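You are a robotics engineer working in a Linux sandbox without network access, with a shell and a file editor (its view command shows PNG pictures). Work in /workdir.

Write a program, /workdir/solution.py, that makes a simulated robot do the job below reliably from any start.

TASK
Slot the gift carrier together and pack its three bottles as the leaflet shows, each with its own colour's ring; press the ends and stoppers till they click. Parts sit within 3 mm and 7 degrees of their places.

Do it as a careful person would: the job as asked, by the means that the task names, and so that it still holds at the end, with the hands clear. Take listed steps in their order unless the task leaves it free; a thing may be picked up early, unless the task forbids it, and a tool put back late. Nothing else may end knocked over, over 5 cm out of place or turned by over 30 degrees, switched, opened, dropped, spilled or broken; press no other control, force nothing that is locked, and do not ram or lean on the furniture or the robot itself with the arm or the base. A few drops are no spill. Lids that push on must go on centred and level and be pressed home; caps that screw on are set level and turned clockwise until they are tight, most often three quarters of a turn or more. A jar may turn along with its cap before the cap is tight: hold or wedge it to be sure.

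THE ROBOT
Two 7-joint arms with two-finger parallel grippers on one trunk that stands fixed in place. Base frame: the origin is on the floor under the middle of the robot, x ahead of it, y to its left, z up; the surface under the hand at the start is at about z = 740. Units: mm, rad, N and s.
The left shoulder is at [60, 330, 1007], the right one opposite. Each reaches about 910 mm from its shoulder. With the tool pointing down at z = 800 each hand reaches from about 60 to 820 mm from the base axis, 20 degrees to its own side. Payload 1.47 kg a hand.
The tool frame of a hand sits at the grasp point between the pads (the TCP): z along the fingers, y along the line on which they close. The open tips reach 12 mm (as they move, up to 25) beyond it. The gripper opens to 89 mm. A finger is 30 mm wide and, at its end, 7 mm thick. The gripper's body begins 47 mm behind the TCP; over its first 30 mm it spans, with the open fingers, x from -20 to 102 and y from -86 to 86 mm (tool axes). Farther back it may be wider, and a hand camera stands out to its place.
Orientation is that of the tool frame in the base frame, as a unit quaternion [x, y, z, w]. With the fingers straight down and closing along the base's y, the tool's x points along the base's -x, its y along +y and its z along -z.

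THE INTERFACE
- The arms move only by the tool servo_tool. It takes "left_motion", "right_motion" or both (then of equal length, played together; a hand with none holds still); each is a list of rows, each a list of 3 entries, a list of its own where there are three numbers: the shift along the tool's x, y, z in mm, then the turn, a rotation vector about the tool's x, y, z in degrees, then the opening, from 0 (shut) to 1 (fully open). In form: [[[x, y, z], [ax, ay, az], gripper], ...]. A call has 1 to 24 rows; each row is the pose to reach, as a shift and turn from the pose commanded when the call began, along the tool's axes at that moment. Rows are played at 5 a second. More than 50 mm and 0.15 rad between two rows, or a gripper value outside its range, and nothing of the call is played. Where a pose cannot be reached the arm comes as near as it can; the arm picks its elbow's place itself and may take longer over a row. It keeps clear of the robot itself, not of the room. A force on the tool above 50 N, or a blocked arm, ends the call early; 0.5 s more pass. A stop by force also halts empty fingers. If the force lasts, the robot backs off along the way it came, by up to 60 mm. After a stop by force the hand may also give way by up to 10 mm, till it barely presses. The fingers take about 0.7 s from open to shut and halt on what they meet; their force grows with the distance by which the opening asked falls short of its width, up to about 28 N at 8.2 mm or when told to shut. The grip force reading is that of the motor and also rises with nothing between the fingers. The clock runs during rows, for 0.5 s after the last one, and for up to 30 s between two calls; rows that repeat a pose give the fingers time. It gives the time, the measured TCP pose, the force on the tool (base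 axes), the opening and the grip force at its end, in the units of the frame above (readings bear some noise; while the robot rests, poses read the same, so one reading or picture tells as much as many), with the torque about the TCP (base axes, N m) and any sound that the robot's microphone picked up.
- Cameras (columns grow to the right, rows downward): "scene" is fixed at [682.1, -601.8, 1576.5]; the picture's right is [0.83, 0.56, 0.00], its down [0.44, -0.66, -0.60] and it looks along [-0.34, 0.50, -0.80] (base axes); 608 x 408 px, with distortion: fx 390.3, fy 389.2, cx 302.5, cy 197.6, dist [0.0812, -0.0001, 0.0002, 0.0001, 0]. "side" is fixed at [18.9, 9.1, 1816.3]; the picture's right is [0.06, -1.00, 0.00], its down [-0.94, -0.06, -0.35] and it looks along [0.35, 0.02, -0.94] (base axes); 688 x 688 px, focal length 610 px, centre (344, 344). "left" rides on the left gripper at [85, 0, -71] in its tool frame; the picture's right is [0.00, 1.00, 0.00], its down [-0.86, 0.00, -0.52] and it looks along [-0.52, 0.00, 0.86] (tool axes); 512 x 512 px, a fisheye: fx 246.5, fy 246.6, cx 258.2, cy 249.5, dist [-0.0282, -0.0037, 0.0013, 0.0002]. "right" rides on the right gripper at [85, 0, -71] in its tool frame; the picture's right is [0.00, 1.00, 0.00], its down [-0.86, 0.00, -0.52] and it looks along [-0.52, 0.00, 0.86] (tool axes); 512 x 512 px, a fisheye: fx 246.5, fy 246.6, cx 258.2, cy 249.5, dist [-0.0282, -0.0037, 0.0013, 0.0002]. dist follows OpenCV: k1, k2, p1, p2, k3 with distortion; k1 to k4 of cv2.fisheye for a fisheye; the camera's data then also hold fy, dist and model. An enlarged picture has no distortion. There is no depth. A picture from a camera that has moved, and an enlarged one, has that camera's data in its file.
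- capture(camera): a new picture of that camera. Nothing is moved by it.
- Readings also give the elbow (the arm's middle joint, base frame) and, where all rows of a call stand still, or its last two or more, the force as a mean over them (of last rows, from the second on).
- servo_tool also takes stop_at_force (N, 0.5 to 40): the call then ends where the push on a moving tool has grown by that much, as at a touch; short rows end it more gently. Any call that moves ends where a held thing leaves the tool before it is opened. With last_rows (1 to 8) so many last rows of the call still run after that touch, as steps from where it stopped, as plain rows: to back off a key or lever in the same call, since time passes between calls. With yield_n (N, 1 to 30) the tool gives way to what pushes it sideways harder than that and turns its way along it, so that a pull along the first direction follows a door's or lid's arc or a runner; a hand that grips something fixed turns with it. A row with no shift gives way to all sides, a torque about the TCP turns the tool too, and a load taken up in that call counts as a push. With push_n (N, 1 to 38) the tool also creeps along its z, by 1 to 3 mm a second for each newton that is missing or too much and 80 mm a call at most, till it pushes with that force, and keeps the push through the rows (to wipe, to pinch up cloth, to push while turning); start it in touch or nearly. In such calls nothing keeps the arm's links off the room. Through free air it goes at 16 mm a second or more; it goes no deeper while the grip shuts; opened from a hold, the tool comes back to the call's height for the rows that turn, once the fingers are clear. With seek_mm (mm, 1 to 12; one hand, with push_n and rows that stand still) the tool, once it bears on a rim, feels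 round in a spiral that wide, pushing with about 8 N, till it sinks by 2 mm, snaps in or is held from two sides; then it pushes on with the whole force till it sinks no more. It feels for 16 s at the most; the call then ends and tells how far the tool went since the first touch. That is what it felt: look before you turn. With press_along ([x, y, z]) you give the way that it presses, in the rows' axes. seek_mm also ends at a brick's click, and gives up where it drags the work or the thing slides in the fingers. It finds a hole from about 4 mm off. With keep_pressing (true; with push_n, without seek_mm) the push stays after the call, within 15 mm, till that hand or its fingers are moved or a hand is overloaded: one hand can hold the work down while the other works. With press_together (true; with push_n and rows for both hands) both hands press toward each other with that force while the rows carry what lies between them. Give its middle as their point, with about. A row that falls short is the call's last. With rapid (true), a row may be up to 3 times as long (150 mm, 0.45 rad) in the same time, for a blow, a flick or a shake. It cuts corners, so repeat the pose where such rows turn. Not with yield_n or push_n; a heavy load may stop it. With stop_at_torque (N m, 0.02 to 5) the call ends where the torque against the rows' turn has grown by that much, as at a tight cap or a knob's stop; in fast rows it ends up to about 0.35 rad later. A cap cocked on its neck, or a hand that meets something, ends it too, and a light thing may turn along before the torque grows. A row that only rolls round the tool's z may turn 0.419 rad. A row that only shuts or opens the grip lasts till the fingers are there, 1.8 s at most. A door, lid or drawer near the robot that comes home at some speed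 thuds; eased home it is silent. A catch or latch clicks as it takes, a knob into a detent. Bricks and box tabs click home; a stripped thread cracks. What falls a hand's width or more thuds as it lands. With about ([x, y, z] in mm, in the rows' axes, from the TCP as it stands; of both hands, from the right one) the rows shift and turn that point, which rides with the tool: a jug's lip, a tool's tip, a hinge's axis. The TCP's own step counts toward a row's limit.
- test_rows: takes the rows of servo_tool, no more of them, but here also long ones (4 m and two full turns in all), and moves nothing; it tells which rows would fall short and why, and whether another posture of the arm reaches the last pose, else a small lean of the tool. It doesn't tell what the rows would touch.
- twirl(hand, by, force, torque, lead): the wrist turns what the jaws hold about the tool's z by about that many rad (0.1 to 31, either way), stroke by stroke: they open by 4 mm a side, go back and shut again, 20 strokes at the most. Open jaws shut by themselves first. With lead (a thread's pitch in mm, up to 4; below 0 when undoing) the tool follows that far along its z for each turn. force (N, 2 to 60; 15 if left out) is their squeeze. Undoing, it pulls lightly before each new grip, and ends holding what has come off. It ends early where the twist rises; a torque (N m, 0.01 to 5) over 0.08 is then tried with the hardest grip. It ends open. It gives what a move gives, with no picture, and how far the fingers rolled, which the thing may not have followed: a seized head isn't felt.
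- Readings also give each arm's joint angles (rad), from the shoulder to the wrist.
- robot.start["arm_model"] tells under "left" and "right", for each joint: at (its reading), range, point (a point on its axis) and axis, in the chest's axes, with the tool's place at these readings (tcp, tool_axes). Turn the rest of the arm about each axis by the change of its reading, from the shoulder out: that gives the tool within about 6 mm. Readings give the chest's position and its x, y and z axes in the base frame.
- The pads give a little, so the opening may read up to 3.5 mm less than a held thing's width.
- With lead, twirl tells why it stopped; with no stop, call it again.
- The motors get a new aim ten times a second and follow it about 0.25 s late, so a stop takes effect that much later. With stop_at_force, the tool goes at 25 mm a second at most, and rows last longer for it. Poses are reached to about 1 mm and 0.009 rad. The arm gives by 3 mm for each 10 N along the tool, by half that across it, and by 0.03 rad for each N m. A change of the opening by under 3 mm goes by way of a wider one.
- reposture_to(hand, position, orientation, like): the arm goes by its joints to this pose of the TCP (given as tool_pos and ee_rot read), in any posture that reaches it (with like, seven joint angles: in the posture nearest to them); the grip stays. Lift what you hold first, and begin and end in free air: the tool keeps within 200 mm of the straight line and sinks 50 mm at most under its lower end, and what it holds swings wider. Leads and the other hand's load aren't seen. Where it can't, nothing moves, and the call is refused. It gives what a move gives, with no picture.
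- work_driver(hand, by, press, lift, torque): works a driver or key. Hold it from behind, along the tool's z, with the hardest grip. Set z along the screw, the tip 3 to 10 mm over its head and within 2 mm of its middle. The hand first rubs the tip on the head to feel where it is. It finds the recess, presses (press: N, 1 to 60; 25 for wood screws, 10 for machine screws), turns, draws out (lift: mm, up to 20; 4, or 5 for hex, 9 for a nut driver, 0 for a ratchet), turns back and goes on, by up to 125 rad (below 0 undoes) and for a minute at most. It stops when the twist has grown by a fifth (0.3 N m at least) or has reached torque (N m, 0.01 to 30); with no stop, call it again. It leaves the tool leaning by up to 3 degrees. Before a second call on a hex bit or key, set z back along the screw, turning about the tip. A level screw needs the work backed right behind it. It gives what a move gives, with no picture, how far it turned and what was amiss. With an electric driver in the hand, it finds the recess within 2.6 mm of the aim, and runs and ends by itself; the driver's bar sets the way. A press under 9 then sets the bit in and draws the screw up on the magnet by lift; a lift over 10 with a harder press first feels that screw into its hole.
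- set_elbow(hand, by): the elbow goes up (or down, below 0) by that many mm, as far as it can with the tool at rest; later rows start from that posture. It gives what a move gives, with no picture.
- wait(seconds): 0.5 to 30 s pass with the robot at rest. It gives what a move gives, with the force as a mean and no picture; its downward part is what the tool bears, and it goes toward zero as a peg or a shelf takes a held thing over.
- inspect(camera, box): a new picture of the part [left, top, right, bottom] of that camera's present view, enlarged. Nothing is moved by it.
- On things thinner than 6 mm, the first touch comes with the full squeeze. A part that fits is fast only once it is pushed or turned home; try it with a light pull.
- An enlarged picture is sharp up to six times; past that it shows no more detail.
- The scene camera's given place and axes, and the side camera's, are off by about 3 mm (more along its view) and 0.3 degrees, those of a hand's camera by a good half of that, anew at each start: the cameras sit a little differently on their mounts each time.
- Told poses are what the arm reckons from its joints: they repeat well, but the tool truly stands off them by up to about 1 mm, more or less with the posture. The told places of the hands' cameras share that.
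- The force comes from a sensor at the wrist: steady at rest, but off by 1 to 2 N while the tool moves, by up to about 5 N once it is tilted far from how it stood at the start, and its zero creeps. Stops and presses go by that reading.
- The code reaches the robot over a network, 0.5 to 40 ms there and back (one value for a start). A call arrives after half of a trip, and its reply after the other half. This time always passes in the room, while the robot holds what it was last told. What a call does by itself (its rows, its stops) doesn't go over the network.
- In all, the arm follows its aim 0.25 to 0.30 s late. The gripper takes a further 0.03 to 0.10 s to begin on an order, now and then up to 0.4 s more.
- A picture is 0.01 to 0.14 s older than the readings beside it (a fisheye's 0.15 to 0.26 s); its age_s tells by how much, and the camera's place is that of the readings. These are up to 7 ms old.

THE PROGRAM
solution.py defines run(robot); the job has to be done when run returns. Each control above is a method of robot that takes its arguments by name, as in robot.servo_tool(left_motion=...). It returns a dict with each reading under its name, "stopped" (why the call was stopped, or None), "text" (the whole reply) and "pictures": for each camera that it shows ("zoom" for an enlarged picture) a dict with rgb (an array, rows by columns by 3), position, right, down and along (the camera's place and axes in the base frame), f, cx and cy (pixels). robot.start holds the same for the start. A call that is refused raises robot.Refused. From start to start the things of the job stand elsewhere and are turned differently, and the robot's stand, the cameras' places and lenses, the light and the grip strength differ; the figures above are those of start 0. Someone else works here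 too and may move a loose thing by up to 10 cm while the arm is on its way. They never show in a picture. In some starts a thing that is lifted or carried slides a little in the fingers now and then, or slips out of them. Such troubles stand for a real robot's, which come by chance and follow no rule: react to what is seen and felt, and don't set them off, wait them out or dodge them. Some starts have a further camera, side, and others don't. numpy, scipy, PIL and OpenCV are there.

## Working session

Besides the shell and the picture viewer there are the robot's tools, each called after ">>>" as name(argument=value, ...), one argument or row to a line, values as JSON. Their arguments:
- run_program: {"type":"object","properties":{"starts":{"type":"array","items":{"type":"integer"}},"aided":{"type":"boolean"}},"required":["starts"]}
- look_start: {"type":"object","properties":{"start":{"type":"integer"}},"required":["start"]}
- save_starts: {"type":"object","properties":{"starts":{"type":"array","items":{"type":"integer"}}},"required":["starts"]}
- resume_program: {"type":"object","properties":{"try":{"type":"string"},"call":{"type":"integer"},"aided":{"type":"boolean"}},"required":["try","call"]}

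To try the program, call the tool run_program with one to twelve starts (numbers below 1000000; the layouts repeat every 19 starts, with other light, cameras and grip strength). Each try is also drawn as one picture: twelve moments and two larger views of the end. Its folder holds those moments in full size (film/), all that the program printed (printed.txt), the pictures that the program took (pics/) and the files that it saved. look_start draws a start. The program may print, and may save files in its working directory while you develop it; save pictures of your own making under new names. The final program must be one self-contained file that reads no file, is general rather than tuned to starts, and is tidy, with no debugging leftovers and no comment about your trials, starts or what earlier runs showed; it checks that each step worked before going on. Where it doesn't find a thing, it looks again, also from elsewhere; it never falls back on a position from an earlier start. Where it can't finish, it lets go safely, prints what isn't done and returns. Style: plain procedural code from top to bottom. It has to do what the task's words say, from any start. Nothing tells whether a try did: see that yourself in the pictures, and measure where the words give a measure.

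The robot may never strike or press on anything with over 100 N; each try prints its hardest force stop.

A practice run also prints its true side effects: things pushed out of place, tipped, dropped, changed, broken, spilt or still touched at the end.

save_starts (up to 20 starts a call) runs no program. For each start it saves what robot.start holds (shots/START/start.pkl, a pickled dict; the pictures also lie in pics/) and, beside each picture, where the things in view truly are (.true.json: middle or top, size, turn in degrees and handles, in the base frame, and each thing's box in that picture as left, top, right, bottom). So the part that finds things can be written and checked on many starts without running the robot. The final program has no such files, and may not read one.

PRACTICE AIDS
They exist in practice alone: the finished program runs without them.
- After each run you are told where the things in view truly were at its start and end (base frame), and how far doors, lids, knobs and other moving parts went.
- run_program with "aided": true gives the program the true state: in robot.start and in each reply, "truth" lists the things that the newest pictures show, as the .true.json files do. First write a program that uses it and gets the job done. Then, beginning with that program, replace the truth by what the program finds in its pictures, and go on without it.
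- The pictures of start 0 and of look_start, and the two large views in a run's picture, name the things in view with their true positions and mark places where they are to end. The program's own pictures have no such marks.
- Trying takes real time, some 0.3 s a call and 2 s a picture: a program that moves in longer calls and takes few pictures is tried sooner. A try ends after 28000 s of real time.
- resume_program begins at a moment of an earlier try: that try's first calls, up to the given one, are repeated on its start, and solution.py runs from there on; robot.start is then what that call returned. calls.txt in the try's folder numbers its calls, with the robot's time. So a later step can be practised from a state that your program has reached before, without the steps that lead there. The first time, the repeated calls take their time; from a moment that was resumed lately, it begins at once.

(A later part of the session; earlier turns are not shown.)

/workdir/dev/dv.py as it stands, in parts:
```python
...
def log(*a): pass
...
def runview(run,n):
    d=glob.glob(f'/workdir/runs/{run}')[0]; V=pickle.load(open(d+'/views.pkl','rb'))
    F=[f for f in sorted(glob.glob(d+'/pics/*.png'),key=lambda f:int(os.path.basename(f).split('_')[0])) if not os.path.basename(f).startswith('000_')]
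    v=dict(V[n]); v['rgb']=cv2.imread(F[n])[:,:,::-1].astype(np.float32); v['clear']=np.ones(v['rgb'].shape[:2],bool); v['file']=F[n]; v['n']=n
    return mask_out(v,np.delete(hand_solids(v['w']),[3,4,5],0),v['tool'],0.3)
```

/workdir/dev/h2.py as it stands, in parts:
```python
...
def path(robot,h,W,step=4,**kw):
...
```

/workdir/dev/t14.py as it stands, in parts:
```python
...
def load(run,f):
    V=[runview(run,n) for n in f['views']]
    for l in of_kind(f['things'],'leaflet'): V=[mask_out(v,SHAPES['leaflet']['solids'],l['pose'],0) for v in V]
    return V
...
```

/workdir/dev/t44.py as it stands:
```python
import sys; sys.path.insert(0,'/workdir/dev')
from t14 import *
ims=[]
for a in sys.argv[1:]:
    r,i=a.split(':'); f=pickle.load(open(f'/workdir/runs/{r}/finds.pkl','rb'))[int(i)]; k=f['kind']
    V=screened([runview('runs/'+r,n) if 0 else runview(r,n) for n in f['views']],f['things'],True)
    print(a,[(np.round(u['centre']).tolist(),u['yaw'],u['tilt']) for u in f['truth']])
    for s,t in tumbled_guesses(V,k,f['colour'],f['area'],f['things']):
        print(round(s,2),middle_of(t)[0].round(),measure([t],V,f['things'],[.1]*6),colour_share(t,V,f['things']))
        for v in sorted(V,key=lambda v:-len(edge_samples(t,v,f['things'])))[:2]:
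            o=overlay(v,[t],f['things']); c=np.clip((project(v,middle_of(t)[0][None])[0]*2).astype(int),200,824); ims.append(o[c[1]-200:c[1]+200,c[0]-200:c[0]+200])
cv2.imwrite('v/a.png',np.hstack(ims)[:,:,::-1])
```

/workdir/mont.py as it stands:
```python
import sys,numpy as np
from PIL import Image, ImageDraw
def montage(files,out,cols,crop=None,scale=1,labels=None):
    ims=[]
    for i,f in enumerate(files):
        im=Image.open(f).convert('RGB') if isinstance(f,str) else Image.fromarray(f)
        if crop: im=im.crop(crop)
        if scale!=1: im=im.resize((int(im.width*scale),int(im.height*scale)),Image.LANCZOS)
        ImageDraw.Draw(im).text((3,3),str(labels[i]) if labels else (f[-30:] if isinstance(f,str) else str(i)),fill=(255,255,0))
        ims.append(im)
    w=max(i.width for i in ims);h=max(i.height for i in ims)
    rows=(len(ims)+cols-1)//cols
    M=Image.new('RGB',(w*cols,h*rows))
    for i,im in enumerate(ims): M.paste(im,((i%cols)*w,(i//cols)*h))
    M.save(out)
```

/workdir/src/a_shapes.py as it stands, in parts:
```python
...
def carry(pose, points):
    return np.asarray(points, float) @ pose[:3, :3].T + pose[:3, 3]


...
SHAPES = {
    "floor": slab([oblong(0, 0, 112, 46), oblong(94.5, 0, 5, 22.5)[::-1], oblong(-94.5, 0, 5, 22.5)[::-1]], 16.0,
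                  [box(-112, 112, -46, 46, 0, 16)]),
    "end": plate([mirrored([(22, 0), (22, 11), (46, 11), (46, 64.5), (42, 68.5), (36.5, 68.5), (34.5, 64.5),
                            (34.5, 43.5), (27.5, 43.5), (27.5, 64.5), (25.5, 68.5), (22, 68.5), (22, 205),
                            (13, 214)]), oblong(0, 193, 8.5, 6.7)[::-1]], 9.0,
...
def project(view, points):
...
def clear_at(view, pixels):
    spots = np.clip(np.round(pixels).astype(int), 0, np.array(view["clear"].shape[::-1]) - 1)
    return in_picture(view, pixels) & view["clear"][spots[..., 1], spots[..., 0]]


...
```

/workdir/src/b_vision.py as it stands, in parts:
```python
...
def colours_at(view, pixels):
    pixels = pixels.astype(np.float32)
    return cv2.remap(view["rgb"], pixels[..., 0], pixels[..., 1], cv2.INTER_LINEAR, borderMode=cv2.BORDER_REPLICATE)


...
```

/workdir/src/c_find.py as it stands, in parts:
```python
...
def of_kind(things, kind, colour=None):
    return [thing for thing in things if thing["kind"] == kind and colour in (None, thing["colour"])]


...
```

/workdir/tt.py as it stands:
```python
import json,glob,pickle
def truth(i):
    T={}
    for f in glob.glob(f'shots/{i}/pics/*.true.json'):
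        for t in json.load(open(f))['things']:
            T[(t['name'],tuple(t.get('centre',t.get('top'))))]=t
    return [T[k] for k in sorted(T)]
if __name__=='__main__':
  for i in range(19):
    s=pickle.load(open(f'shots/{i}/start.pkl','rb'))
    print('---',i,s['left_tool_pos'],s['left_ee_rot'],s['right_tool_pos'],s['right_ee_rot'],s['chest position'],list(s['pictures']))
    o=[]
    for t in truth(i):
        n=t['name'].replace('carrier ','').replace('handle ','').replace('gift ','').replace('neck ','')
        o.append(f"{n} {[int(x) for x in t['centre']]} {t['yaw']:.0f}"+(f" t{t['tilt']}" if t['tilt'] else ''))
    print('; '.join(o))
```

```bash
cd /workdir && sed -n '1,/^def lying_plate/p' src/d_plan.py
```

```text
# ---------------------------------------------------------------- room to move
# The room is a map of heights. Copy n of it has everything grown by n cells.

MAP_CORNER, MAP_SIZE = np.array([-200.0, -1000.0]), (750, 1000)
SKINS = {kind: surface_points(shape["solids"], 1.4) for kind, shape in SHAPES.items()}
LOADS = {kind: surface_points(shape["solids"], 12.0) for kind, shape in SHAPES.items()}
CRUISE = 915.0
FINGERS_DOWN = np.diag([1.0, -1.0, -1.0, 1.0])


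def map_cells(points):
    return tuple(np.clip(np.round((points[..., :2] - MAP_CORNER) / GRID).astype(int), 0, np.array(MAP_SIZE) - 1).T)


def room_maps(cell, without=()):
    heights = np.full(MAP_SIZE, cell["unseen"], np.float32)
    for thing in cell["things"]:
        if thing["state"] != "held" and not any(thing is other for other in without):
            points = carry(thing["pose"], SKINS[thing["kind"]])
            np.maximum.at(heights, map_cells(points), points[:, 2].astype(np.float32))
    back, left = map_cells(cell["table"][[1, 3]])
    heights[back:], heights[:, left:] = 3000, 3000
    for shoulder in SHOULDER.values():
        cv2.circle(heights, [int(index) for index in map_cells(shoulder)[::-1]], int(95 / GRID), 1150, -1)
    maps = [heights]
    for level in range(12):
        grown = cv2.dilate(maps[-1], cv2.getStructuringElement((cv2.MORPH_RECT, cv2.MORPH_CROSS)[level % 2], (3, 3)))
        maps.append(grown + np.float32(GRID / 4) * (grown > TRAY_FLOOR + 2))
    return np.array(maps)


def clearance(maps, points):
    rows, columns = map_cells(points)
    return GRID * ((points[:, 2] > maps[:, rows, columns]).all(1).sum() - 1)


@lru_cache(None)
def hand_points(*widths):
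    solids = [hand_solids(width) for width in widths]
    points = np.concatenate([surface_points(solids[0][:6], 9.0)]
                            + [surface_points(each[[6, 7, 11, 12]], 4.0) for each in solids]
                            + [surface_points(each[[8, 9, 10, 13, 14, 15]], 8.0) for each in solids])
    return points[(points[:, 2] > -112) | (np.abs(points[:, 0]) > 30)]


def tool_over(point, heading, tilt=0.0):
    """The tool with its camera toward the heading and its fingers leaning that way by the tilt."""
    return standing(*point, heading) @ turn(y=-tilt) @ FINGERS_DOWN


def bearing_from(hand, point):
    return np.degrees(np.arctan2(*(point[:2] - SHOULDER[hand][:2])[::-1]))


def arm_joints(hand, tool):
    """The wrist, the elbow at its highest, and how much farther the arm could stretch."""
    shoulder, fingers = SHOULDER[hand], tool[:3, 2]
    flange = tool[:3, 3] - 247 * fingers
    outward = (flange - shoulder) * [1, 1, 0]
    wrist = flange - 76 * unit(outward - outward @ fingers * fingers)
    span, line = np.linalg.norm(wrist - shoulder), unit(wrist - shoulder)
    along = (297.7 ** 2 - 351.2 ** 2 + span ** 2) / (2 * span)
    elbow = shoulder + along * line + np.sqrt(max(297.7 ** 2 - along ** 2, 0)) * unit(UP - line[2] * line)
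    folded = min((wrist - shoulder) @ unit(outward) - 110, span - 120,
                 np.linalg.norm((flange - shoulder * [1, -1, 1])[:2]) - 270)
    return wrist, elbow, min(649 - span, folded)


def arm_points(hand, tool):
    wrist, elbow, _ = arm_joints(hand, tool)
    angles = np.arange(12) * np.pi / 6
    sleeve = [(42 * np.cos(angle), 42 * np.sin(angle), z) for z in (-150, -200, -250) for angle in angles]
    outer = unit(np.cross(UP, wrist - SHOULDER[hand])) * OUTWARD[hand]
    parts, asides = np.meshgrid(np.linspace(0, 0.8, 10), [-55, -20, 20, 55, 90, 120])
    drops = np.where(np.abs(asides) < 30, 55, 35)
    forearm = wrist + parts[..., None] * (elbow - wrist) + asides[..., None] * outer - drops[..., None] * UP
    points = np.concatenate([carry(tool, sleeve), forearm.reshape(-1, 3)])
    return points[np.linalg.norm((points - SHOULDER[hand])[:, :2], axis=1) > 130]


def height_needed(maps, hand, tool, points):
    """How high the tool must be to pass here, with these points that ride with it."""
    points = np.concatenate([carry(tool, points), arm_points(hand, tool)])
    return tool[2, 3] + (maps[-1][map_cells(points)] + 14 - points[:, 2]).max()


def at_height(pose, height):
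    return shift(z=height - pose[2, 3]) @ pose


def station_cost(maps, hand, tool, points):
    """How awkward it is to hold the tool there; infinite where it cannot be."""
    wrist, elbow, spare = arm_joints(hand, tool)
    roll = abs(wrap(yaw_of(tool) - bearing_from(hand, tool[:3, 3] - 247 * tool[:3, 2])))
    if spare < 14 or roll > 152:
        return np.inf
    room, arm_room = clearance(maps, carry(tool, points)), clearance(maps, arm_points(hand, tool))
    if room < 2 or arm_room < 6:
        return np.inf
    bend = np.degrees(np.arccos(unit(wrist - elbow) @ tool[:3, 2]))
    crossing = max(0.0, -OUTWARD[hand] * tool[1, 3]) / 250
    return 10 / room + 30 / arm_room + 40 / spare + (roll / 150) ** 4 + max(0.0, 28 - bend) / 8 + crossing


def route(maps, hand, start, goal, points, roll=None, least=5):
    """Poses that lead from start to goal, over everything and round the shoulder; None if there are none."""
    ends = []
    for pose in (start, goal):
        bearing = bearing_from(hand, pose[:3, 3])
        ends.append(np.r_[bearing, np.linalg.norm((pose[:3, 3] - SHOULDER[hand])[:2]), pose[2, 3],
                          wrap(yaw_of(pose) - bearing), untwist(turn(z=-yaw_of(pose)) @ pose @ FINGERS_DOWN)[3:]])
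    if roll is not None:
        ends[0][3] = roll + wrap(ends[0][3] - roll)
    change = ends[1] - ends[0]
    best = np.inf, None
    for pull, lateness in product((0, 70, -70, 150, -150, 250), (1, 3, 1 / 3)):
        length = np.linalg.norm((goal - start)[:2, 3]) * 1.2 + 3 * abs(pull) + 4 * np.abs(change[3:]).max()
        poses = []
        for part in np.linspace(0, 1, int(length / 16) + 2):
            bearing, radius, height = ends[0][:3] + part * change[:3]
            turned = 1 - (1 - part) ** (1 / lateness) if lateness < 1 else part ** lateness
            radius -= pull * min(1.0, 4 * part, 4 * (1 - part))
            heading, *lean = ends[0][3:] + turned * change[3:]
            poses.append(standing(*SHOULDER[hand][:2], height, bearing) @ standing(radius, 0, 0, heading)
                         @ turn(*lean) @ FINGERS_DOWN)
        needs = np.array([max(pose[2, 3], height_needed(maps, hand, pose, points)) for pose in poses])
        needs = np.maximum(needs, np.maximum(np.r_[needs[1:], 0], np.r_[0, needs[:-1]]))
        needs = np.minimum(np.maximum.accumulate(needs), np.maximum.accumulate(needs[::-1])[::-1])
        lowest = max(pose[2, 3] - carry(pose, points)[:, 2].min() for pose in (start, goal))
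        for cruise in (CRUISE + lowest, CRUISE + lowest - 70, 0):
            raised = [at_height(pose, max(height, cruise)) for pose, height in zip(poses, needs)]
            spare = min(arm_joints(hand, pose)[2] for pose in raised)
            if spare > 20:
                break
        cost = 60 / spare + needs.max() / 200 + abs(pull) / 150 + 0.3 * (lateness != 1)
        if spare > least and cost < best[0]:
            best = cost, raised
        if spare > 40 and needs.max() < 1200:
            break
    return best[1]


# ---------------------------------------------------------------- grips and places
# A hold says how a thing sits in the fingers. A plan is a hold with a hand and its ways to pick and to put.

# For each kind: its width, the heights of the fingertips on it, and the places along it.
GRIPS = {"end": (9.0, [174.0], [0]), "side": (6.0, [24.0], [-23, -3]), "divider": (6.0, [24.0], [0]),
         "bottle": (26.0, [131.0], [0]), "ring": (46.0, [2.0, 7.5], [0]), "stopper": (27.5, [13.5], [0]),
         "peg": (13.0, [23.0], [0]), "bar": (16.0, [2.0, 7.0], [0, -45, 45, -90, 90])}
# For each kind as it lies fallen: its width, the hand's heading, the fingertips' heights and their places.
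FALLEN_GRIPS = {"end": (44.0, 90, [1.5, 3.5], [(0, -13), (0, 10), (0, -30)]),
                "side": (50.0, 0, [1.3, 2.8], [(60, 0), (-60, 0)]),
                "divider": (52.0, 0, [1.3, 2.8], [(36, 0), (-36, 0)]),
                "bar": (12.0, 0, [6.0, 9.0], [(0, 0), (50, 0), (-50, 0), (100, 0), (-100, 0)]),
                "bottle": (54.0, 90, [13.0], [(0, 0), (0, 20)]),
                "stopper": (17.6, 90, [6.0], [(0, 25.5)]), "peg": (6.0, 90, [2.0], [(0, 27)])}
# Further places on a fallen plate: good for moving it, but they leave no room for the other hand.
MOVING_SPOTS = {"end": [(0, -60), (0, -85)], "side": [(0, 0), (30, 0), (-30, 0), (88, 0), (-88, 0)],
                "divider": [(0, 0), (16, 0), (-16, 0)]}
TILTS = {0: 0.0, 14: 2.0, 27: 4.0, 38: 7.0, 50: 11.0, -14: 3.0, -27: 6.0}
# How far the bar's middle sticks out when its tip is clear of the carrier, and when the grip is changed.
BAR_CLEAR, BAR_HALFWAY = 234.0, 124.0


def grip_pose(kind, tips, along, tilt):
    """The tool in the thing's frame. A leaning finger's low corner stays near the same height."""
    corner = np.sign(tilt) * min(10.0, abs(tilt) / 2) * (kind in ("ring", "stopper", "peg", "bar"))
    tips += (15.5 - abs(corner)) * np.sin(np.radians(abs(tilt))) * (corner != 0) * 0.8
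    return tool_over((along, 0, tips), 0, tilt) @ shift(corner, 0, -finger_reach(GRIPS[kind][0]))


def lying_plate(thing):
```

```bash
cd /workdir && sed -n '/^def plan_move/,/^def poses_behind/p' src/d_plan.py; python3 dev/t44.py 041_start3:9 041_start7:2 041_start25:3 041_start19:9; python3 - <<'EOF'
import cv2,numpy as np
a=cv2.imread('/workdir/v/a.png'); cv2.imwrite('/workdir/v/a.png',np.vstack([a[:,:1600],a[:,1600:]]))
EOF
```

```text
def plan_move(cell, thing, place, helper=None):
    """The least awkward way to take the thing to the place, or None. A helper is a hand that holds it up."""
    if fallen(thing) and not fallen(place):
        leaning = lying_plate(thing) and thing["pose"][2, 1] < 0.985
        return None if leaning or "tails" in place else plan_handover(cell, thing, place)
    maps, options = room_maps(cell, [thing]), []
    pick_maps = room_maps(dict(cell, things=cell["things"] + [helper]), [thing]) if helper else maps
    place_maps = room_maps(cell, [thing] + place["beside"]) if place.get("beside") else maps
    hands = [hand for hand in HANDS if not helper or hand != helper["hand"]]
    for hold, hand in product(holds_for(thing["kind"], fallen(thing), place.get("alongs")), hands):
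        if any(option["cost"] < hold["cost"] + 3.5 for option in options):
            continue
        cost, take = best_pick(pick_maps, hand, thing, hold)
        if cost < np.inf:
            more, put = best_place(place_maps, hand, hold, place)
            failures = sum(plan["hand"] == hand and np.allclose(plan["grip"], hold["grip"]) for plan in cell["tried"])
            cost += hold["cost"] + more + 3 * max(0, failures - 1)
            if cost < np.inf:
                options.append(dict(hold, **take, **put, cost=cost, hand=hand))
    for plan in sorted(options, key=lambda option: option["cost"])[:8]:
        start = shift(z=30) @ thing["pose"] @ turn(z=plan["turn"]) @ plan["grip"]
        if route(maps, plan["hand"], start, plan["gate"] @ plan["grip"], loaded_points(plan), least=11):
            return plan
    return None


def showing_poses(maps, hand, hold):
    """Where a hand may be ready with a fallen thing, fingers down, and then show it upright to the other hand."""
    facing, load, options = turn(z=90 - 90 * OUTWARD[hand]), loaded_points(hold), []
    for x, y in product((390, 470), (0, 70, -70)):
        ready, shown = facing @ turn(x=90) @ hold["grip"], facing @ hold["grip"]
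        ready[:3, 3], shown[:3, 3] = (x, y + 250 * OUTWARD[hand], CRUISE), (x, y, CRUISE)
        swing = [ready @ twist(part * untwist(inverse(ready) @ shown)) for part in np.linspace(0, 1, 7)]
        height = max(CRUISE + 30, max(height_needed(maps, hand, pose, load) for pose in swing) + 10)
        ready, shown = at_height(ready, height), at_height(shown, height)
        options.append((station_cost(maps, hand, ready, load) + height / 60 + abs(y) / 100, ready, shown))
    return [poses for cost, *poses in sorted(options, key=lambda option: option[0])[:3] if cost < np.inf]


def plan_handover(cell, thing, place):
    """A plan for the hand that takes over a fallen thing, with the plan for its helper in it; or None."""
    maps, options = room_maps(cell, [thing]), []
    for hand, hold in product(HANDS, holds_for(thing["kind"], True, showing=True)):
        cost, take = best_pick(maps, hand, thing, hold)
        if cost < np.inf:
            options.append(dict(hold, **take, cost=hold["cost"] + cost, hand=hand))
    for first in sorted(options, key=lambda option: option["cost"]):
        for ready, shown in showing_poses(maps, first["hand"], first):
            upright = dict(thing, pose=shown @ inverse(first["grip"]), state="shown")
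            world = dict(cell, things=[upright if other is thing else other for other in cell["things"]])
            plan = plan_move(world, upright, place, dict(new_thing("hand", None, shown), hand=first["hand"]))
            if plan:
                return dict(plan, cost=plan["cost"] + first["cost"], helper=dict(first, ready=ready, shown=shown))
    return None


def plan_turning(cell, ring):
    """The best upright hold on a ring, with each hand's swing from fingers down to facing the other; or None."""
    maps, options, swings = room_maps(cell, [ring]), [], {}
    for hand, hold in product(HANDS, holds_for("ring")):
        if hold["grip"][2, 2] < -0.999:
            cost, take = best_pick(maps, hand, ring, hold)
            options += [(hold["cost"] + cost, dict(hold, **take, hand=hand))] if take else []
    plan = cheapest(options)[1]
    if not plan:
        return None
    for hand, outward in OUTWARD.items():
        down = tool_over((0, 0, 0), -90 * outward * (hand == plan["hand"]))
        swings[hand] = [shift(430, (250 - 160 * part) * outward) @ turn(x=-90 * outward * part) @ down
                        for part in np.linspace(0, 1, 7)]
    height = max(height_needed(maps, hand, pose, hand_points(64.0)) for hand in HANDS for pose in swings[hand])
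    lift = shift(z=max(CRUISE + 30, height + 10))
    return dict(plan, swings={hand: [lift @ pose for pose in swings[hand]] for hand in HANDS})


def sticks_out(bar, home):
    return carry(inverse(home) @ bar["pose"], (0, 0, 6))[0]


def plan_regrip(cell, bar, home):
    """The best hold on the bar as it is in an end's hole, for sliding it half-way or from there home; or None."""
    maps, out, options = room_maps(cell, [bar]), sticks_out(bar, home), []
    outside = abs(out) > BAR_HALFWAY + 4
    alongs = [0, 30 * np.sign(out)] if outside else [-70, -62, -54, 54, 62, 70]
    for hand, hold, angle in product(HANDS, holds_for("bar", alongs=alongs), (0, 180)):
        grip = turn(z=angle) @ hold["grip"]
        blind = 2.0 * (grip[0, 0] * grip[0, 3] < 0)
        cost = hold["cost"] + blind + station_cost(maps, hand, bar["pose"] @ grip, hand_points(30.0, 16.0))
        if cost < cheapest(options)[0]:
            cost += sliding_cost(maps, hand, home, out, BAR_HALFWAY * np.sign(out) * outside, grip, hand_points(23.0))
        if cost < cheapest(options)[0]:
            options.append((cost, dict(hold, grip=grip, turn=0, opening=30.0, hand=hand)))
    return cheapest(options)[1]


def can_take(cell, thing, tries=None):
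    maps, holds = room_maps(cell, [thing]), holds_for(thing["kind"], fallen(thing))[:tries]
    return any(best_pick(maps, hand, thing, hold)[0] < np.inf for hold, hand in product(holds, HANDS))


def can_place(cell, kind, place):
    maps = room_maps(cell, place.get("beside", []))
    hands = HANDS[:1] if kind in ("end", "divider") else HANDS
    return any(best_place(maps, hand, hold, place)[0] < np.inf
               for hold, hand in product(holds_for(kind, False, place.get("alongs")), hands))


def room_on_ground(cell, maps, kind, pose):
    """The room round such a thing if it lay there; below zero where it could not."""
    points = carry(pose, LOADS[kind])
    ground = points[:, 2].min()
    points = points[points[:, 2] < ground + 30] * [1, 1, 0] + (ground + 2.5) * UP
    near, _, right, _ = cell["table"]
    if points[:, 0].min() < near + 8 or points[:, 1].min() < right + 8 or maps[0][map_cells(points)].min() < ground - 3:
        return -GRID
    return clearance(maps, points)


def distance_to_carrier(floor, points):
    return np.linalg.norm(np.maximum(np.abs(carry(inverse(floor["pose"]), points)[:, :2]) - [112, 46], 0), axis=1).min()


def free_spots(cell, thing, floors):
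    """Poses in which to set the thing down as it is (the bar flat), away from the carrier, the handiest first."""
    kind, maps, spots = thing["kind"], room_maps(cell, [thing]), []
    near, _, right, left = cell["table"]
    lie = LIES[kind] if fallen(thing) and kind != "bar" else np.eye(4)
    apart = 130 if kind == "bottle" else 75
    corners = [max(near + 40, 280), right + 40, 0], [720, left - 130, 360]
    for x, y, yaw in np.random.default_rng(0).uniform(*corners, (5000, 3)):
        pose = standing(x, y, ground_under(cell["things"], (x, y, 0)), yaw) @ lie
        room = room_on_ground(cell, maps, kind, pose)
        if room >= 16 and all(distance_to_carrier(floor, carry(pose, LOADS[kind])) > apart for floor in floors):
            spots.append((np.hypot(x - 480, 0.6 * y) + 12 * (24 - room), pose))
    chosen = []
    for _, pose in sorted(spots, key=lambda spot: spot[0]):
        if len(chosen) < 30 and all(np.linalg.norm((pose - other)[:2, 3]) > 35 for other in chosen):
            chosen.append(pose)
    return chosen


def poses_behind(thing, forward, opening, aside):
041_start3:9 [([480.0, 369.0, 771.0], -92.0, 0), ([695.0, 208.0, 743.0], 178.0, 90)]
2.56 [696. 208. 742.] 0.8108166147547317 0.4371927082538605
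041_start7:2 [([570.0, 47.0, 800.0], -91.0, 0), ([664.0, 139.0, 743.0], -18.0, 90)]
2.78 [665. 141. 745.] 0.7545028487556432 0.4749811589717865
041_start25:3 [([593.0, 39.0, 752.0], -141.0, 84), ([675.0, 153.0, 772.0], -90.0, 0)]
2.88 [592.  40. 746.] 0.6487697922795187 0.7020640969276428
041_start19:9 [([477.0, 365.0, 759.0], 83.0, 90), ([334.0, 114.0, 800.0], -81.0, 0)]
3.37 [474. 365. 757.] 0.8195772162259155 0.9277616739273071
```

View /workdir/v/a.png

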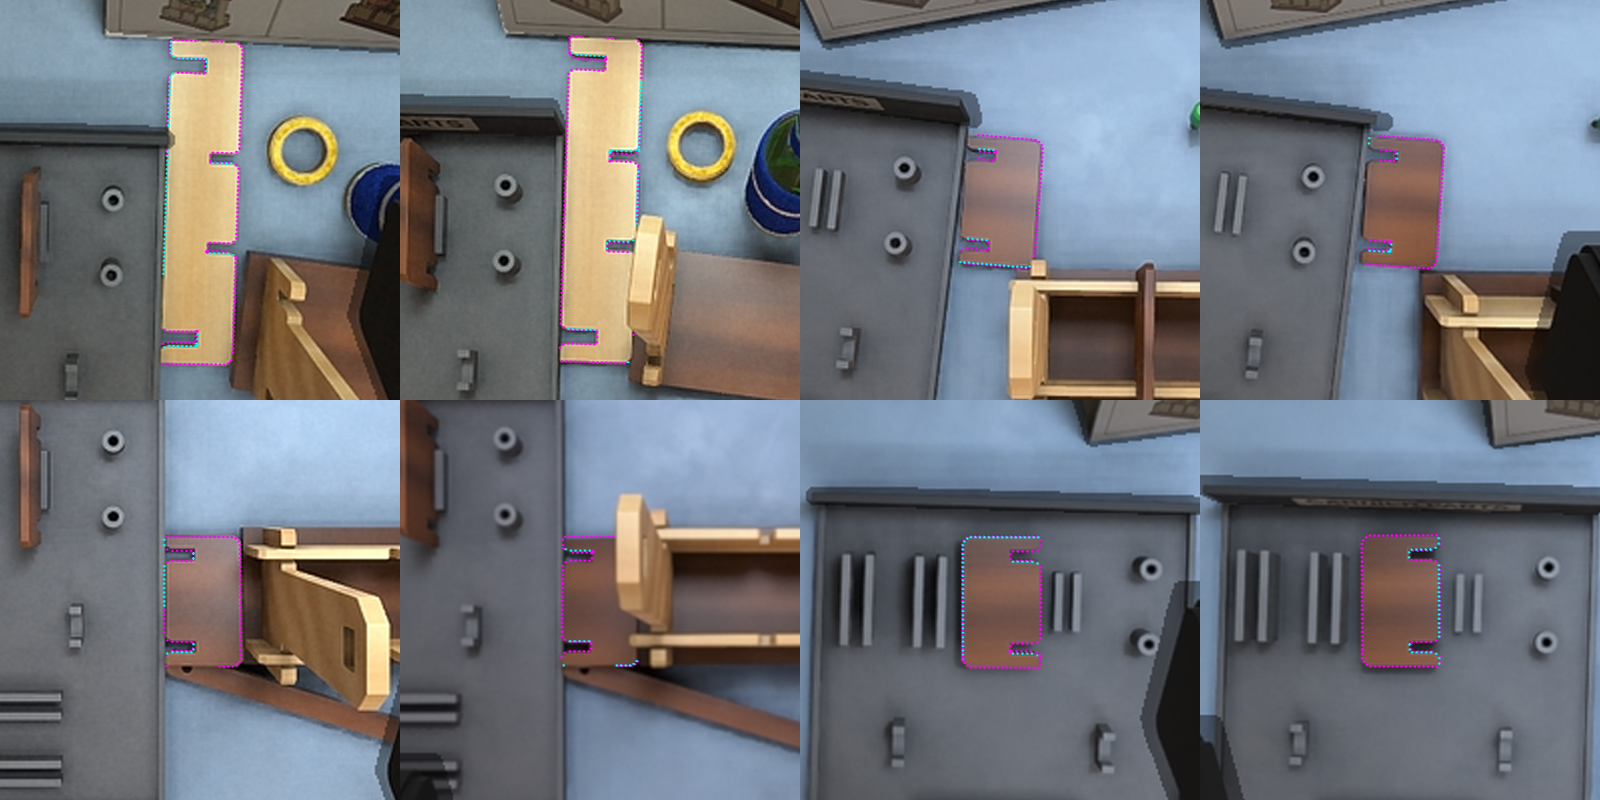

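```bash
cd /workdir && grep -n "ASIDE divider" runs/041_start19/log.txt | head -3; n=$(grep -n "ASIDE divider" runs/041_start19/log.txt | head -1 | cut -d: -f1); sed -n "$((n-3)),$((n+40))p" runs/041_start19/log.txt | cut -c1-190
```

```text
308:ASIDE divider (474.8,338.8,759.1,-179.9,L92.6) [517.05 139.85 743.  ] left tilt 0 at [ 0. -2. 26.] turn 0 open 68.0 drop 0.0 cost 7.2
327:ASIDE divider (475.0,338.4,758.1,-179.9,L90.7) [517.05 139.85 743.  ] left tilt 0 at [-16.  -2.  26.] turn 0 open 68.0 drop 8.0 cost 10.4
345:ASIDE divider (474.8,338.3,759.0,-179.7,L92.3) [517.05 139.85 743.  ] left tilt 0 at [-16.  -2.  26.] turn 0 open 68.0 drop 8.0 cost 7.9
   CHECK True
   see v79 floor 6 met 0.89 share 0.99 (338.0,83.6,740.0,99.1) [ 0.9  0.2  0.   0.1  0.  -0.1] err [-0.   0.6  0. ]
   see v79 divider 1 met 0.87 share 0.91 (333.1,114.5,773.4,9.1) [ 0.1  0.  -0.1 -0.   0.  -0. ] err [-0.8  0.5 -0.6]
ASIDE divider (474.8,338.8,759.1,-179.9,L92.6) [517.05 139.85 743.  ] left tilt 0 at [ 0. -2. 26.] turn 0 open 68.0 drop 0.0 cost 7.2
    . 542 l n15 [473.9 367.3 940.1] lag [ 0.2 -0.5  0.6  0.1 -0.1 -0.3] F [-0.4 -1.1  0.3] w 68.1 g 0.1
   see v80 divider 1 met 1.00 share 0.98 (475.5,339.2,757.6,-179.8,L91.6) [-0.6 -1.5  0.4 -1.   0.2  1.8] err [-1.6  0.1 -2.2] tilt 90
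    . 544 l n8 [474.5 367.  801.9] lag [-0.5 -0.2 -0.2 -0.1 -0.  -0.1] F [-0.5 -0.7  0.5] w 68.1 g 0.1
   see v81 divider 1 met 0.98 share 0.96 (475.5,339.2,758.1,-179.9,L91.0) [-0.1  0.6  0.1 -0.6 -0.   0. ] err [-1.5  0.2 -1.3] tilt 90
    . 545 l n4 force=7 [475.9 366.5 790.8] lag [ 0.2 -0.7 -9.5 -0.2 -0.1 -0.1] F [-0.8 -1.2  0.7] w 68.1 g 0.0 ! stopped in row 3 (left hand): the force on the tool changed by as much as was
    . 547 l n4 [475.  366.6 791.3] lag [-0.9 -0.1 -0.5  0.   0.   0. ] F [-0.6 -0.5  0.5] w 68.1 g 0.1
    . 548 l n2 [474.8 366.5 802.7] lag [-0.2  0.2 -0.1  0.4  0.3 -0.1] F [-0.9 -0.4  0.1] w 68.1 g 0.0
    . 551 l n16 [ 382.9  172.6 1104.8] lag [-1.   1.  -0.1  0.  -0.1  0.3] F [-0.8 -0.5  0.4] w 88.8 g 0.0
    . 554 l n10 [ 339.1  429.5 1129.6] lag [-0.9  0.5  0.4 -0.2  0.1 -0.2] F [-0.5 -1.1  0.1] w 88.8 g 0.0
   elbow left 17 [-66.0, 355.0, 1275.1]
    . 559 r n15 [ 385.8   -6.1 1103.8] lag [ 1.  -0.3  2.2 -0.3 -0.3  0.4] F [0.1 0.2 0.3] w 88.8 g 0.1
  CARRIER [0.78 0.78 0.28 0.18 0.09 0.07 0.07] (337.8,83.1,740.0,99.1)
    . 563 r n15 [ 339.9 -450.3 1128.7] lag [-0.1  0.3  1.3  0.   0.3  0. ] F [0.  0.1 0.1] w 88.8 g 0.1
    . 566 l n8 [ 514.   424.7 1105.2] lag [-0.2  0.5 -0.1  0.   0.2  0.4] F [-0.7 -0.5  0.3] w 88.8 g 0.1
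    . 568 l n7 [ 423.6  304.5 1104.9] lag [-0.7  0.7 -0.1  0.1 -0.   0.1] F [-0.3 -0.9  0.9] w 88.8 g 0.1
  find dark divider ['3.21F', '2.26', '1.75', '1.50'] ['(475.0,338.4,758.1,-179.9,L90.7)']
FOUND divider ['(475.0,338.4,758.1,-179.9,L90.7)err [-2.  -0.6 -1.2] tilt 90'] truth [([477.0, 365.0, 759.0], 83.0, 90), ([334.0, 114.0, 800.0], -81.0, 0)]
SNAG divider (475.0,338.4,758.1,-179.9,L90.7)
ASIDE divider (475.0,338.4,758.1,-179.9,L90.7) [517.05 139.85 743.  ] left tilt 0 at [-16.  -2.  26.] turn 0 open 68.0 drop 8.0 cost 10.4
    . 576 l n9 [488.  364.5 938.9] lag [-0.3  0.5 -0.1 -0.2  0.2  0.1] F [-0.7 -0.8  0.3] w 68.1 g 0.0
   see v86 divider 1 met 1.00 share 0.96 (475.4,339.0,758.0,-179.9,L90.3) [-0.4 -0.1  0.6 -0.4  0.1  3.3] err [-1.6 -0.  -1.2] tilt 90
    . 578 l n8 [489.5 365.1 801.6] lag [-0.4  0.3  0.3 -0.   0.   0.3] F [-0.9 -0.7  0.4] w 68.1 g 0.1
   see v87 divider 1 met 0.98 share 0.95 (475.5,339.1,758.0,-179.9,L90.3) [-0.1  0.   0.1 -0.  -0.   0.7] err [-1.6  0.1 -1.1] tilt 90
    . 580 l n4 force=7 [492.5 365.4 790. ] lag [ 0.8 -0.1 -8.7  0.5  0.1  0.2] F [-0.5 -1.3  1.7] w 68.1 g 0.0 ! stopped in row 4 (left hand): the force on the tool changed by as much as was
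    . 581 l n4 [492.3 365.6 790.1] lag [-0.2 -0.2 -0.1 -0.1  0.   0. ] F [ 0.6 -1.8  1.8] w 68.1 g 0.0
    . 582 l n2 [489.2 365.9 801.4] lag [-1.  -0.4  0.4 -0.2  0.1 -0.2] F [-0.2 -0.7 -0.1] w 68.1 g 0.0
    . 586 l n16 [ 383.7  174.  1105.5] lag [ 0.1 -0.9 -0.3 -0.2 -0.1 -0.1] F [-0.1 -1.3  0.4] w 88.8 g 0.1
    . 588 l n10 [ 339.   431.2 1129.4] lag [-1.  -1.2  0.6 -0.3  0.2  0. ] F [ 0.1 -0.7  0.1] w 88.8 g 0.0
    . 592 r n15 [ 383.7   -6.8 1104. ] lag [-0.7 -0.1  1.  -0.   0.2  0.1] F [-0.1  0.3  0.2] w 88.8 g 0.0
  CARRIER [0.74 0.74 0.36 0.28 0.16 0.18 0.1 ] (337.6,83.4,740.1,99.2)
    . 596 r n15 [ 340.3 -450.1 1129.8] lag [ 0.3  0.1  0.2 -0.1  0.   0. ] F [ 0.3  0.3 -0.2] w 88.8 g 0.0
    . 599 l n8 [ 513.7  425.6 1104.9] lag [-0.6 -0.5 -0.  -0.1  0.1 -0. ] F [-1.  -0.8  1. ] w 88.8 g 0.0
    . 601 l n7 [ 423.6  305.2 1104.9] lag [-0.7 -0.1 -0.1  0.  -0.  -0.1] F [-0.6 -1.2  0.8] w 88.8 g 0.1
  find dark divider ['3.33F', '2.26', '1.92', '1.73'] ['(474.8,338.3,759.0,-179.7,L92.3)']
FOUND divider ['(474.8,338.3,759.0,-179.7,L92.3)err [-2.3 -0.7 -1.1] tilt 90'] truth [([477.0, 365.0, 759.0], 83.0, 90), ([334.0, 114.0, 800.0], -81.0, 0)]
SNAG divider (474.8,338.3,759.0,-179.7,L92.3)
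ASIDE divider (474.8,338.3,759.0,-179.7,L92.3) [517.05 139.85 743.  ] left tilt 0 at [-16.  -2.  26.] turn 0 open 68.0 drop 8.0 cost 7.9
    . 609 l n9 [489.3 366.4 938.8] lag [ 0.4 -0.2  0.   0.  -0.1  0.1] F [-0.5 -0.6 -0.2] w 68.1 g 0.1
   see v92 divider 1 met 1.00 share 0.97 (475.3,338.9,757.9,-179.9,L91.4) [-0.5 -1.   0.6 -1.  -0.1  2.4] err [-1.8 -0.1 -1.7] tilt 90
    . 611 l n8 [490.1 367.  801.4] lag [-0.2 -0.6  0.7 -0.  -0.  -0.1] F [-0.2 -1.1  0.3] w 68.1 g 0.1
```

```bash
cd /workdir && sed -n 40,70p dev/dv.py; cat > dev/t45.py <<'EOF'
import sys; sys.path.insert(0,'/workdir/dev')
from dv import *
r='041_start19'; F=pickle.load(open(f'runs/{r}/finds.pkl','rb'))[-1]
tr=of_kind(F['things'],'parts tray')[0]; ims=[]
for n in map(int,sys.argv[1:]):
    v=runview(r,n); s=3
    im=cv2.resize(v['rgb'].astype(np.uint8),None,fx=s,fy=s,interpolation=cv2.INTER_CUBIC).copy()
    for b in SHAPES['parts tray']['solids'][5:]:
        P=np.array([[b[0]+i*b[3],b[1]+j*b[4],b[2]+b[5]] for i,j in((1,1),(1,-1),(-1,-1),(-1,1))])
        cv2.polylines(im,[np.round((project(v,carry(tr['pose'],P))+.5)*s).astype(np.int32)],True,(255,0,255),1)
    c=np.clip((project(v,carry(tr['pose'],np.array([[20,20,10.]])))[0]*s).astype(int),400,512*s-400); ims.append(im[c[1]-400:c[1]+400,c[0]-400:c[0]+400])
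cv2.imwrite('v/a.png',np.hstack(ims)[:,:,::-1])
EOF
python3 dev/t45.py 126 80
```

```text
    for t in things:
        r=edge_samples(t,v,others if others is not None else things)
        for u,k in zip(project(v,r[:,:3]),r[:,6:9].any(1)):
            cv2.circle(im,tuple(np.round(((u+.5)*s-.5)*8).astype(int).tolist()),5,(255,0,255) if k else (0,255,255),-1,cv2.LINE_AA,3)
    return im
def calviews(st,hand):
    L=[l for l in open(rdir(st)+'/log.txt') if l.startswith(hand+' pos')][:4]
    F=sorted(glob.glob(rdir(st)+'/pics/*zoom.png'))[8:]; F=F[:4] if hand=='left' else F[6:10]
    V=[]
    for l,f in zip(L,F):
        p,q=[ast.literal_eval(x) for x in re.findall(r'\[[^\]]*\]',l)[:2]]
        v=loadv(f,hand); T=shift(*p); T[:3,:3]=Rotation.from_quat(q).as_matrix(); v['told']=v['pose']; v['tool']=T; v['pose']=T@MOUNT0; V.append(v)
    return V
def runview(run,n):
    d=glob.glob(f'/workdir/runs/{run}')[0]; V=pickle.load(open(d+'/views.pkl','rb'))
    F=[f for f in sorted(glob.glob(d+'/pics/*.png'),key=lambda f:int(os.path.basename(f).split('_')[0])) if not os.path.basename(f).startswith('000_')]
    v=dict(V[n]); v['rgb']=cv2.imread(F[n])[:,:,::-1].astype(np.float32); v['clear']=np.ones(v['rgb'].shape[:2],bool); v['file']=F[n]; v['n']=n
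    return mask_out(v,np.delete(hand_solids(v['w']),[3,4,5],0),v['tool'],0.3)
```

View /workdir/v/a.png

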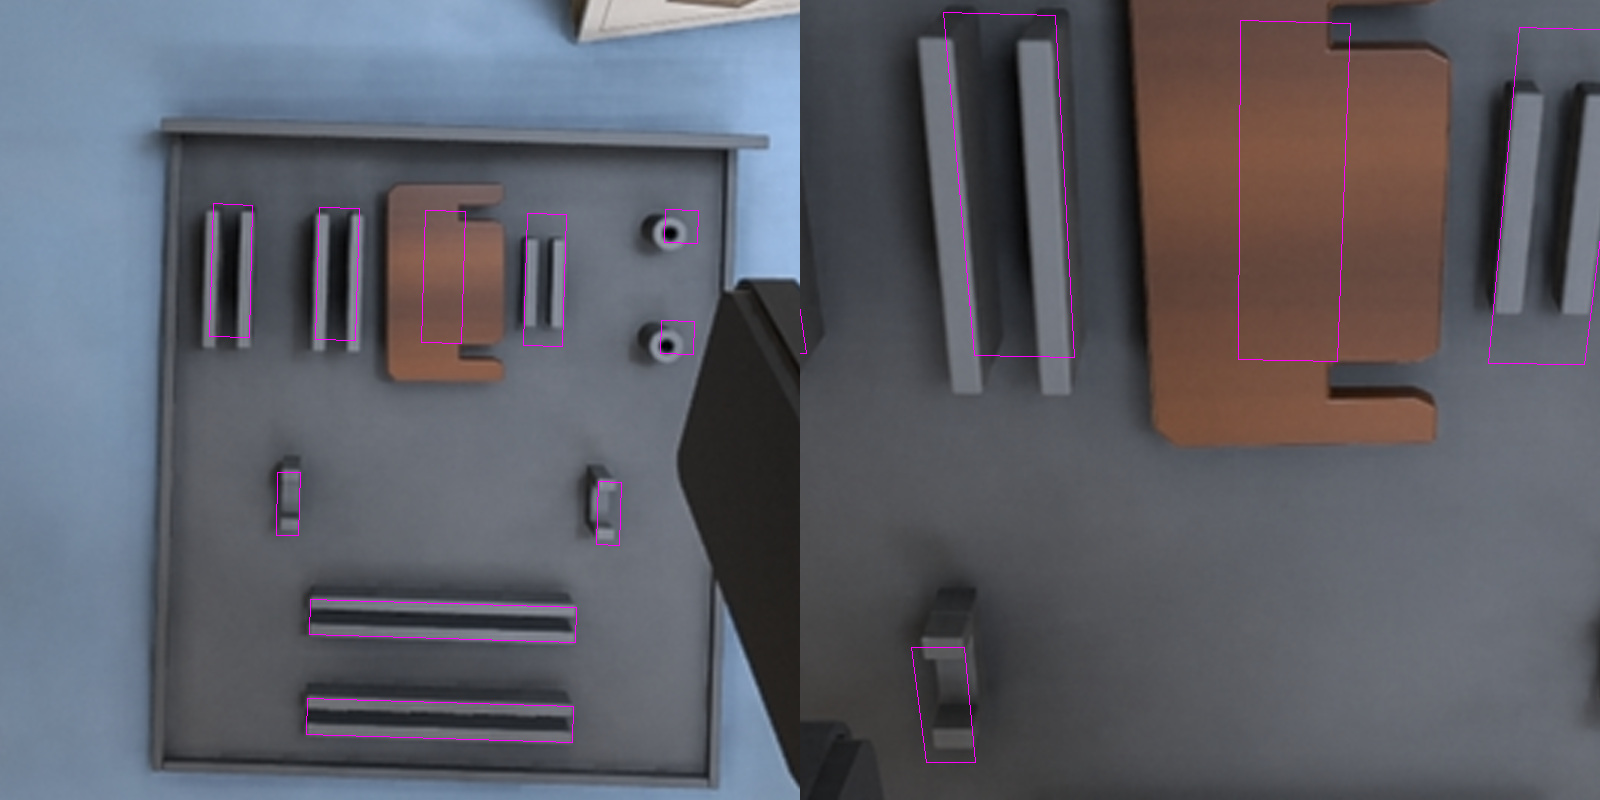

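```bash
cd /workdir && cat > dev/t46.py <<'EOF'
import sys; sys.path.insert(0,'/workdir/dev')
from dv import *
r='041_start19'; F=pickle.load(open(f'runs/{r}/finds.pkl','rb'))[-1]
tr=of_kind(F['things'],'parts tray')[0]
V=[runview(r,n) for n in range(78,128)]
xs,ys=np.arange(-150,150,.4),np.arange(-132,132,.4)
def rect(v,z):
    P=np.stack(np.meshgrid(xs,ys,[z],indexing='ij'),-1)[:,:,0]; px=project(v,carry(tr['pose'],P.reshape(-1,3))).reshape(len(xs),len(ys),2)
    g=np.log(colours_at(v,np.clip(px,-9,999)).mean(2)+10).astype(np.float32); g=cv2.GaussianBlur(g,(0,0),1.5)-cv2.GaussianBlur(g,(0,0),8)
    return g,clear_at(v,px)
K=[]
for v in V:
    if rect(v,6)[1].mean()>.15 and all(np.linalg.norm(v['pose'][:3,3]-k['pose'][:3,3])>25 for k in K): K.append(v)
print([(k['n'],k['pose'][:3,3].round()) for k in K])
R={'endA':(49,109,88,112),'endB':(49,109,40,64),'div':(55,103,-54,-30),'post1':(95,115,-110,-88),'post2':(45,65,-110,-88),'cradleL':(-40,-4,62,80),'cradleR':(-40,-4,-80,-62),'sideA':(-86,-66,-65,65),'sideB':(-131,-111,-65,65),'back':(138,150,-120,120),'rimR':(-100,100,-131,-121),'rimN':(-150,-140,-100,100)}
Z=np.arange(6,52,1.0); S={k:[] for k in R}
for z in Z:
    G=[rect(v,z) for v in K]
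    for k,(a,b,c,d) in R.items():
        m=np.ix_((xs>a)&(xs<b),(ys>c)&(ys<d)); L=[g[m].ravel() for g,cl in G if cl[m].mean()>.9]
        S[k].append((np.corrcoef(L).sum()-len(L))/(len(L)*(len(L)-1)) if len(L)>1 else 0)
for k in R: print(k,Z[np.argmax(S[k])],round(max(S[k]),2))
ims=[]
for z in map(float,sys.argv[1:]):
    P=np.stack(np.meshgrid(xs,ys,[z],indexing='ij'),-1)[:,:,0]; acc=0;w=1e-3
    for v in K:
        px=project(v,carry(tr['pose'],P.reshape(-1,3))).reshape(len(xs),len(ys),2); c=clear_at(v,px)[...,None]; acc=acc+colours_at(v,np.clip(px,-9,999))*c; w=w+c
    im=np.ascontiguousarray(np.clip(acc/w*1.4,0,255)[::-1,::-1].astype(np.uint8))
    for x in range(-140,150,20): cv2.putText(im,str(x),(0,int((150-x)/.4)+3),0,.35,(255,255,0)); cv2.line(im,(25,int((150-x)/.4)),(660,int((150-x)/.4)),(0,255,255),1) if x%100==0 else 0
    for y in range(-120,130,20): cv2.putText(im,str(y),(int((132-y)/.4)-8,10),0,.35,(255,255,0))
    ims.append(im)
cv2.imwrite('v/a.png',np.hstack(ims)[:,:,::-1])
EOF
python3 dev/t46.py 17 30
```

```text
[(80, array([ 558.,  371., 1016.])), (81, array([561., 369., 875.])), (82, array([ 419.,  172., 1212.])), (83, array([ 423.,   -7., 1209.])), (84, array([ 549.,  424., 1213.])), (85, array([ 459.,  304., 1212.]))]
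endA 33.0 0.92
endB 33.0 0.89
div 17.0 0.76
post1 24.0 0.78
post2 24.0 0.74
cradleL 23.0 0.54
cradleR 24.0 0.36
sideA 14.0 0.98
sideB 14.0 0.96
back 11.0 0.66
rimR 27.0 0.25
rimN 6.0 0.91
```

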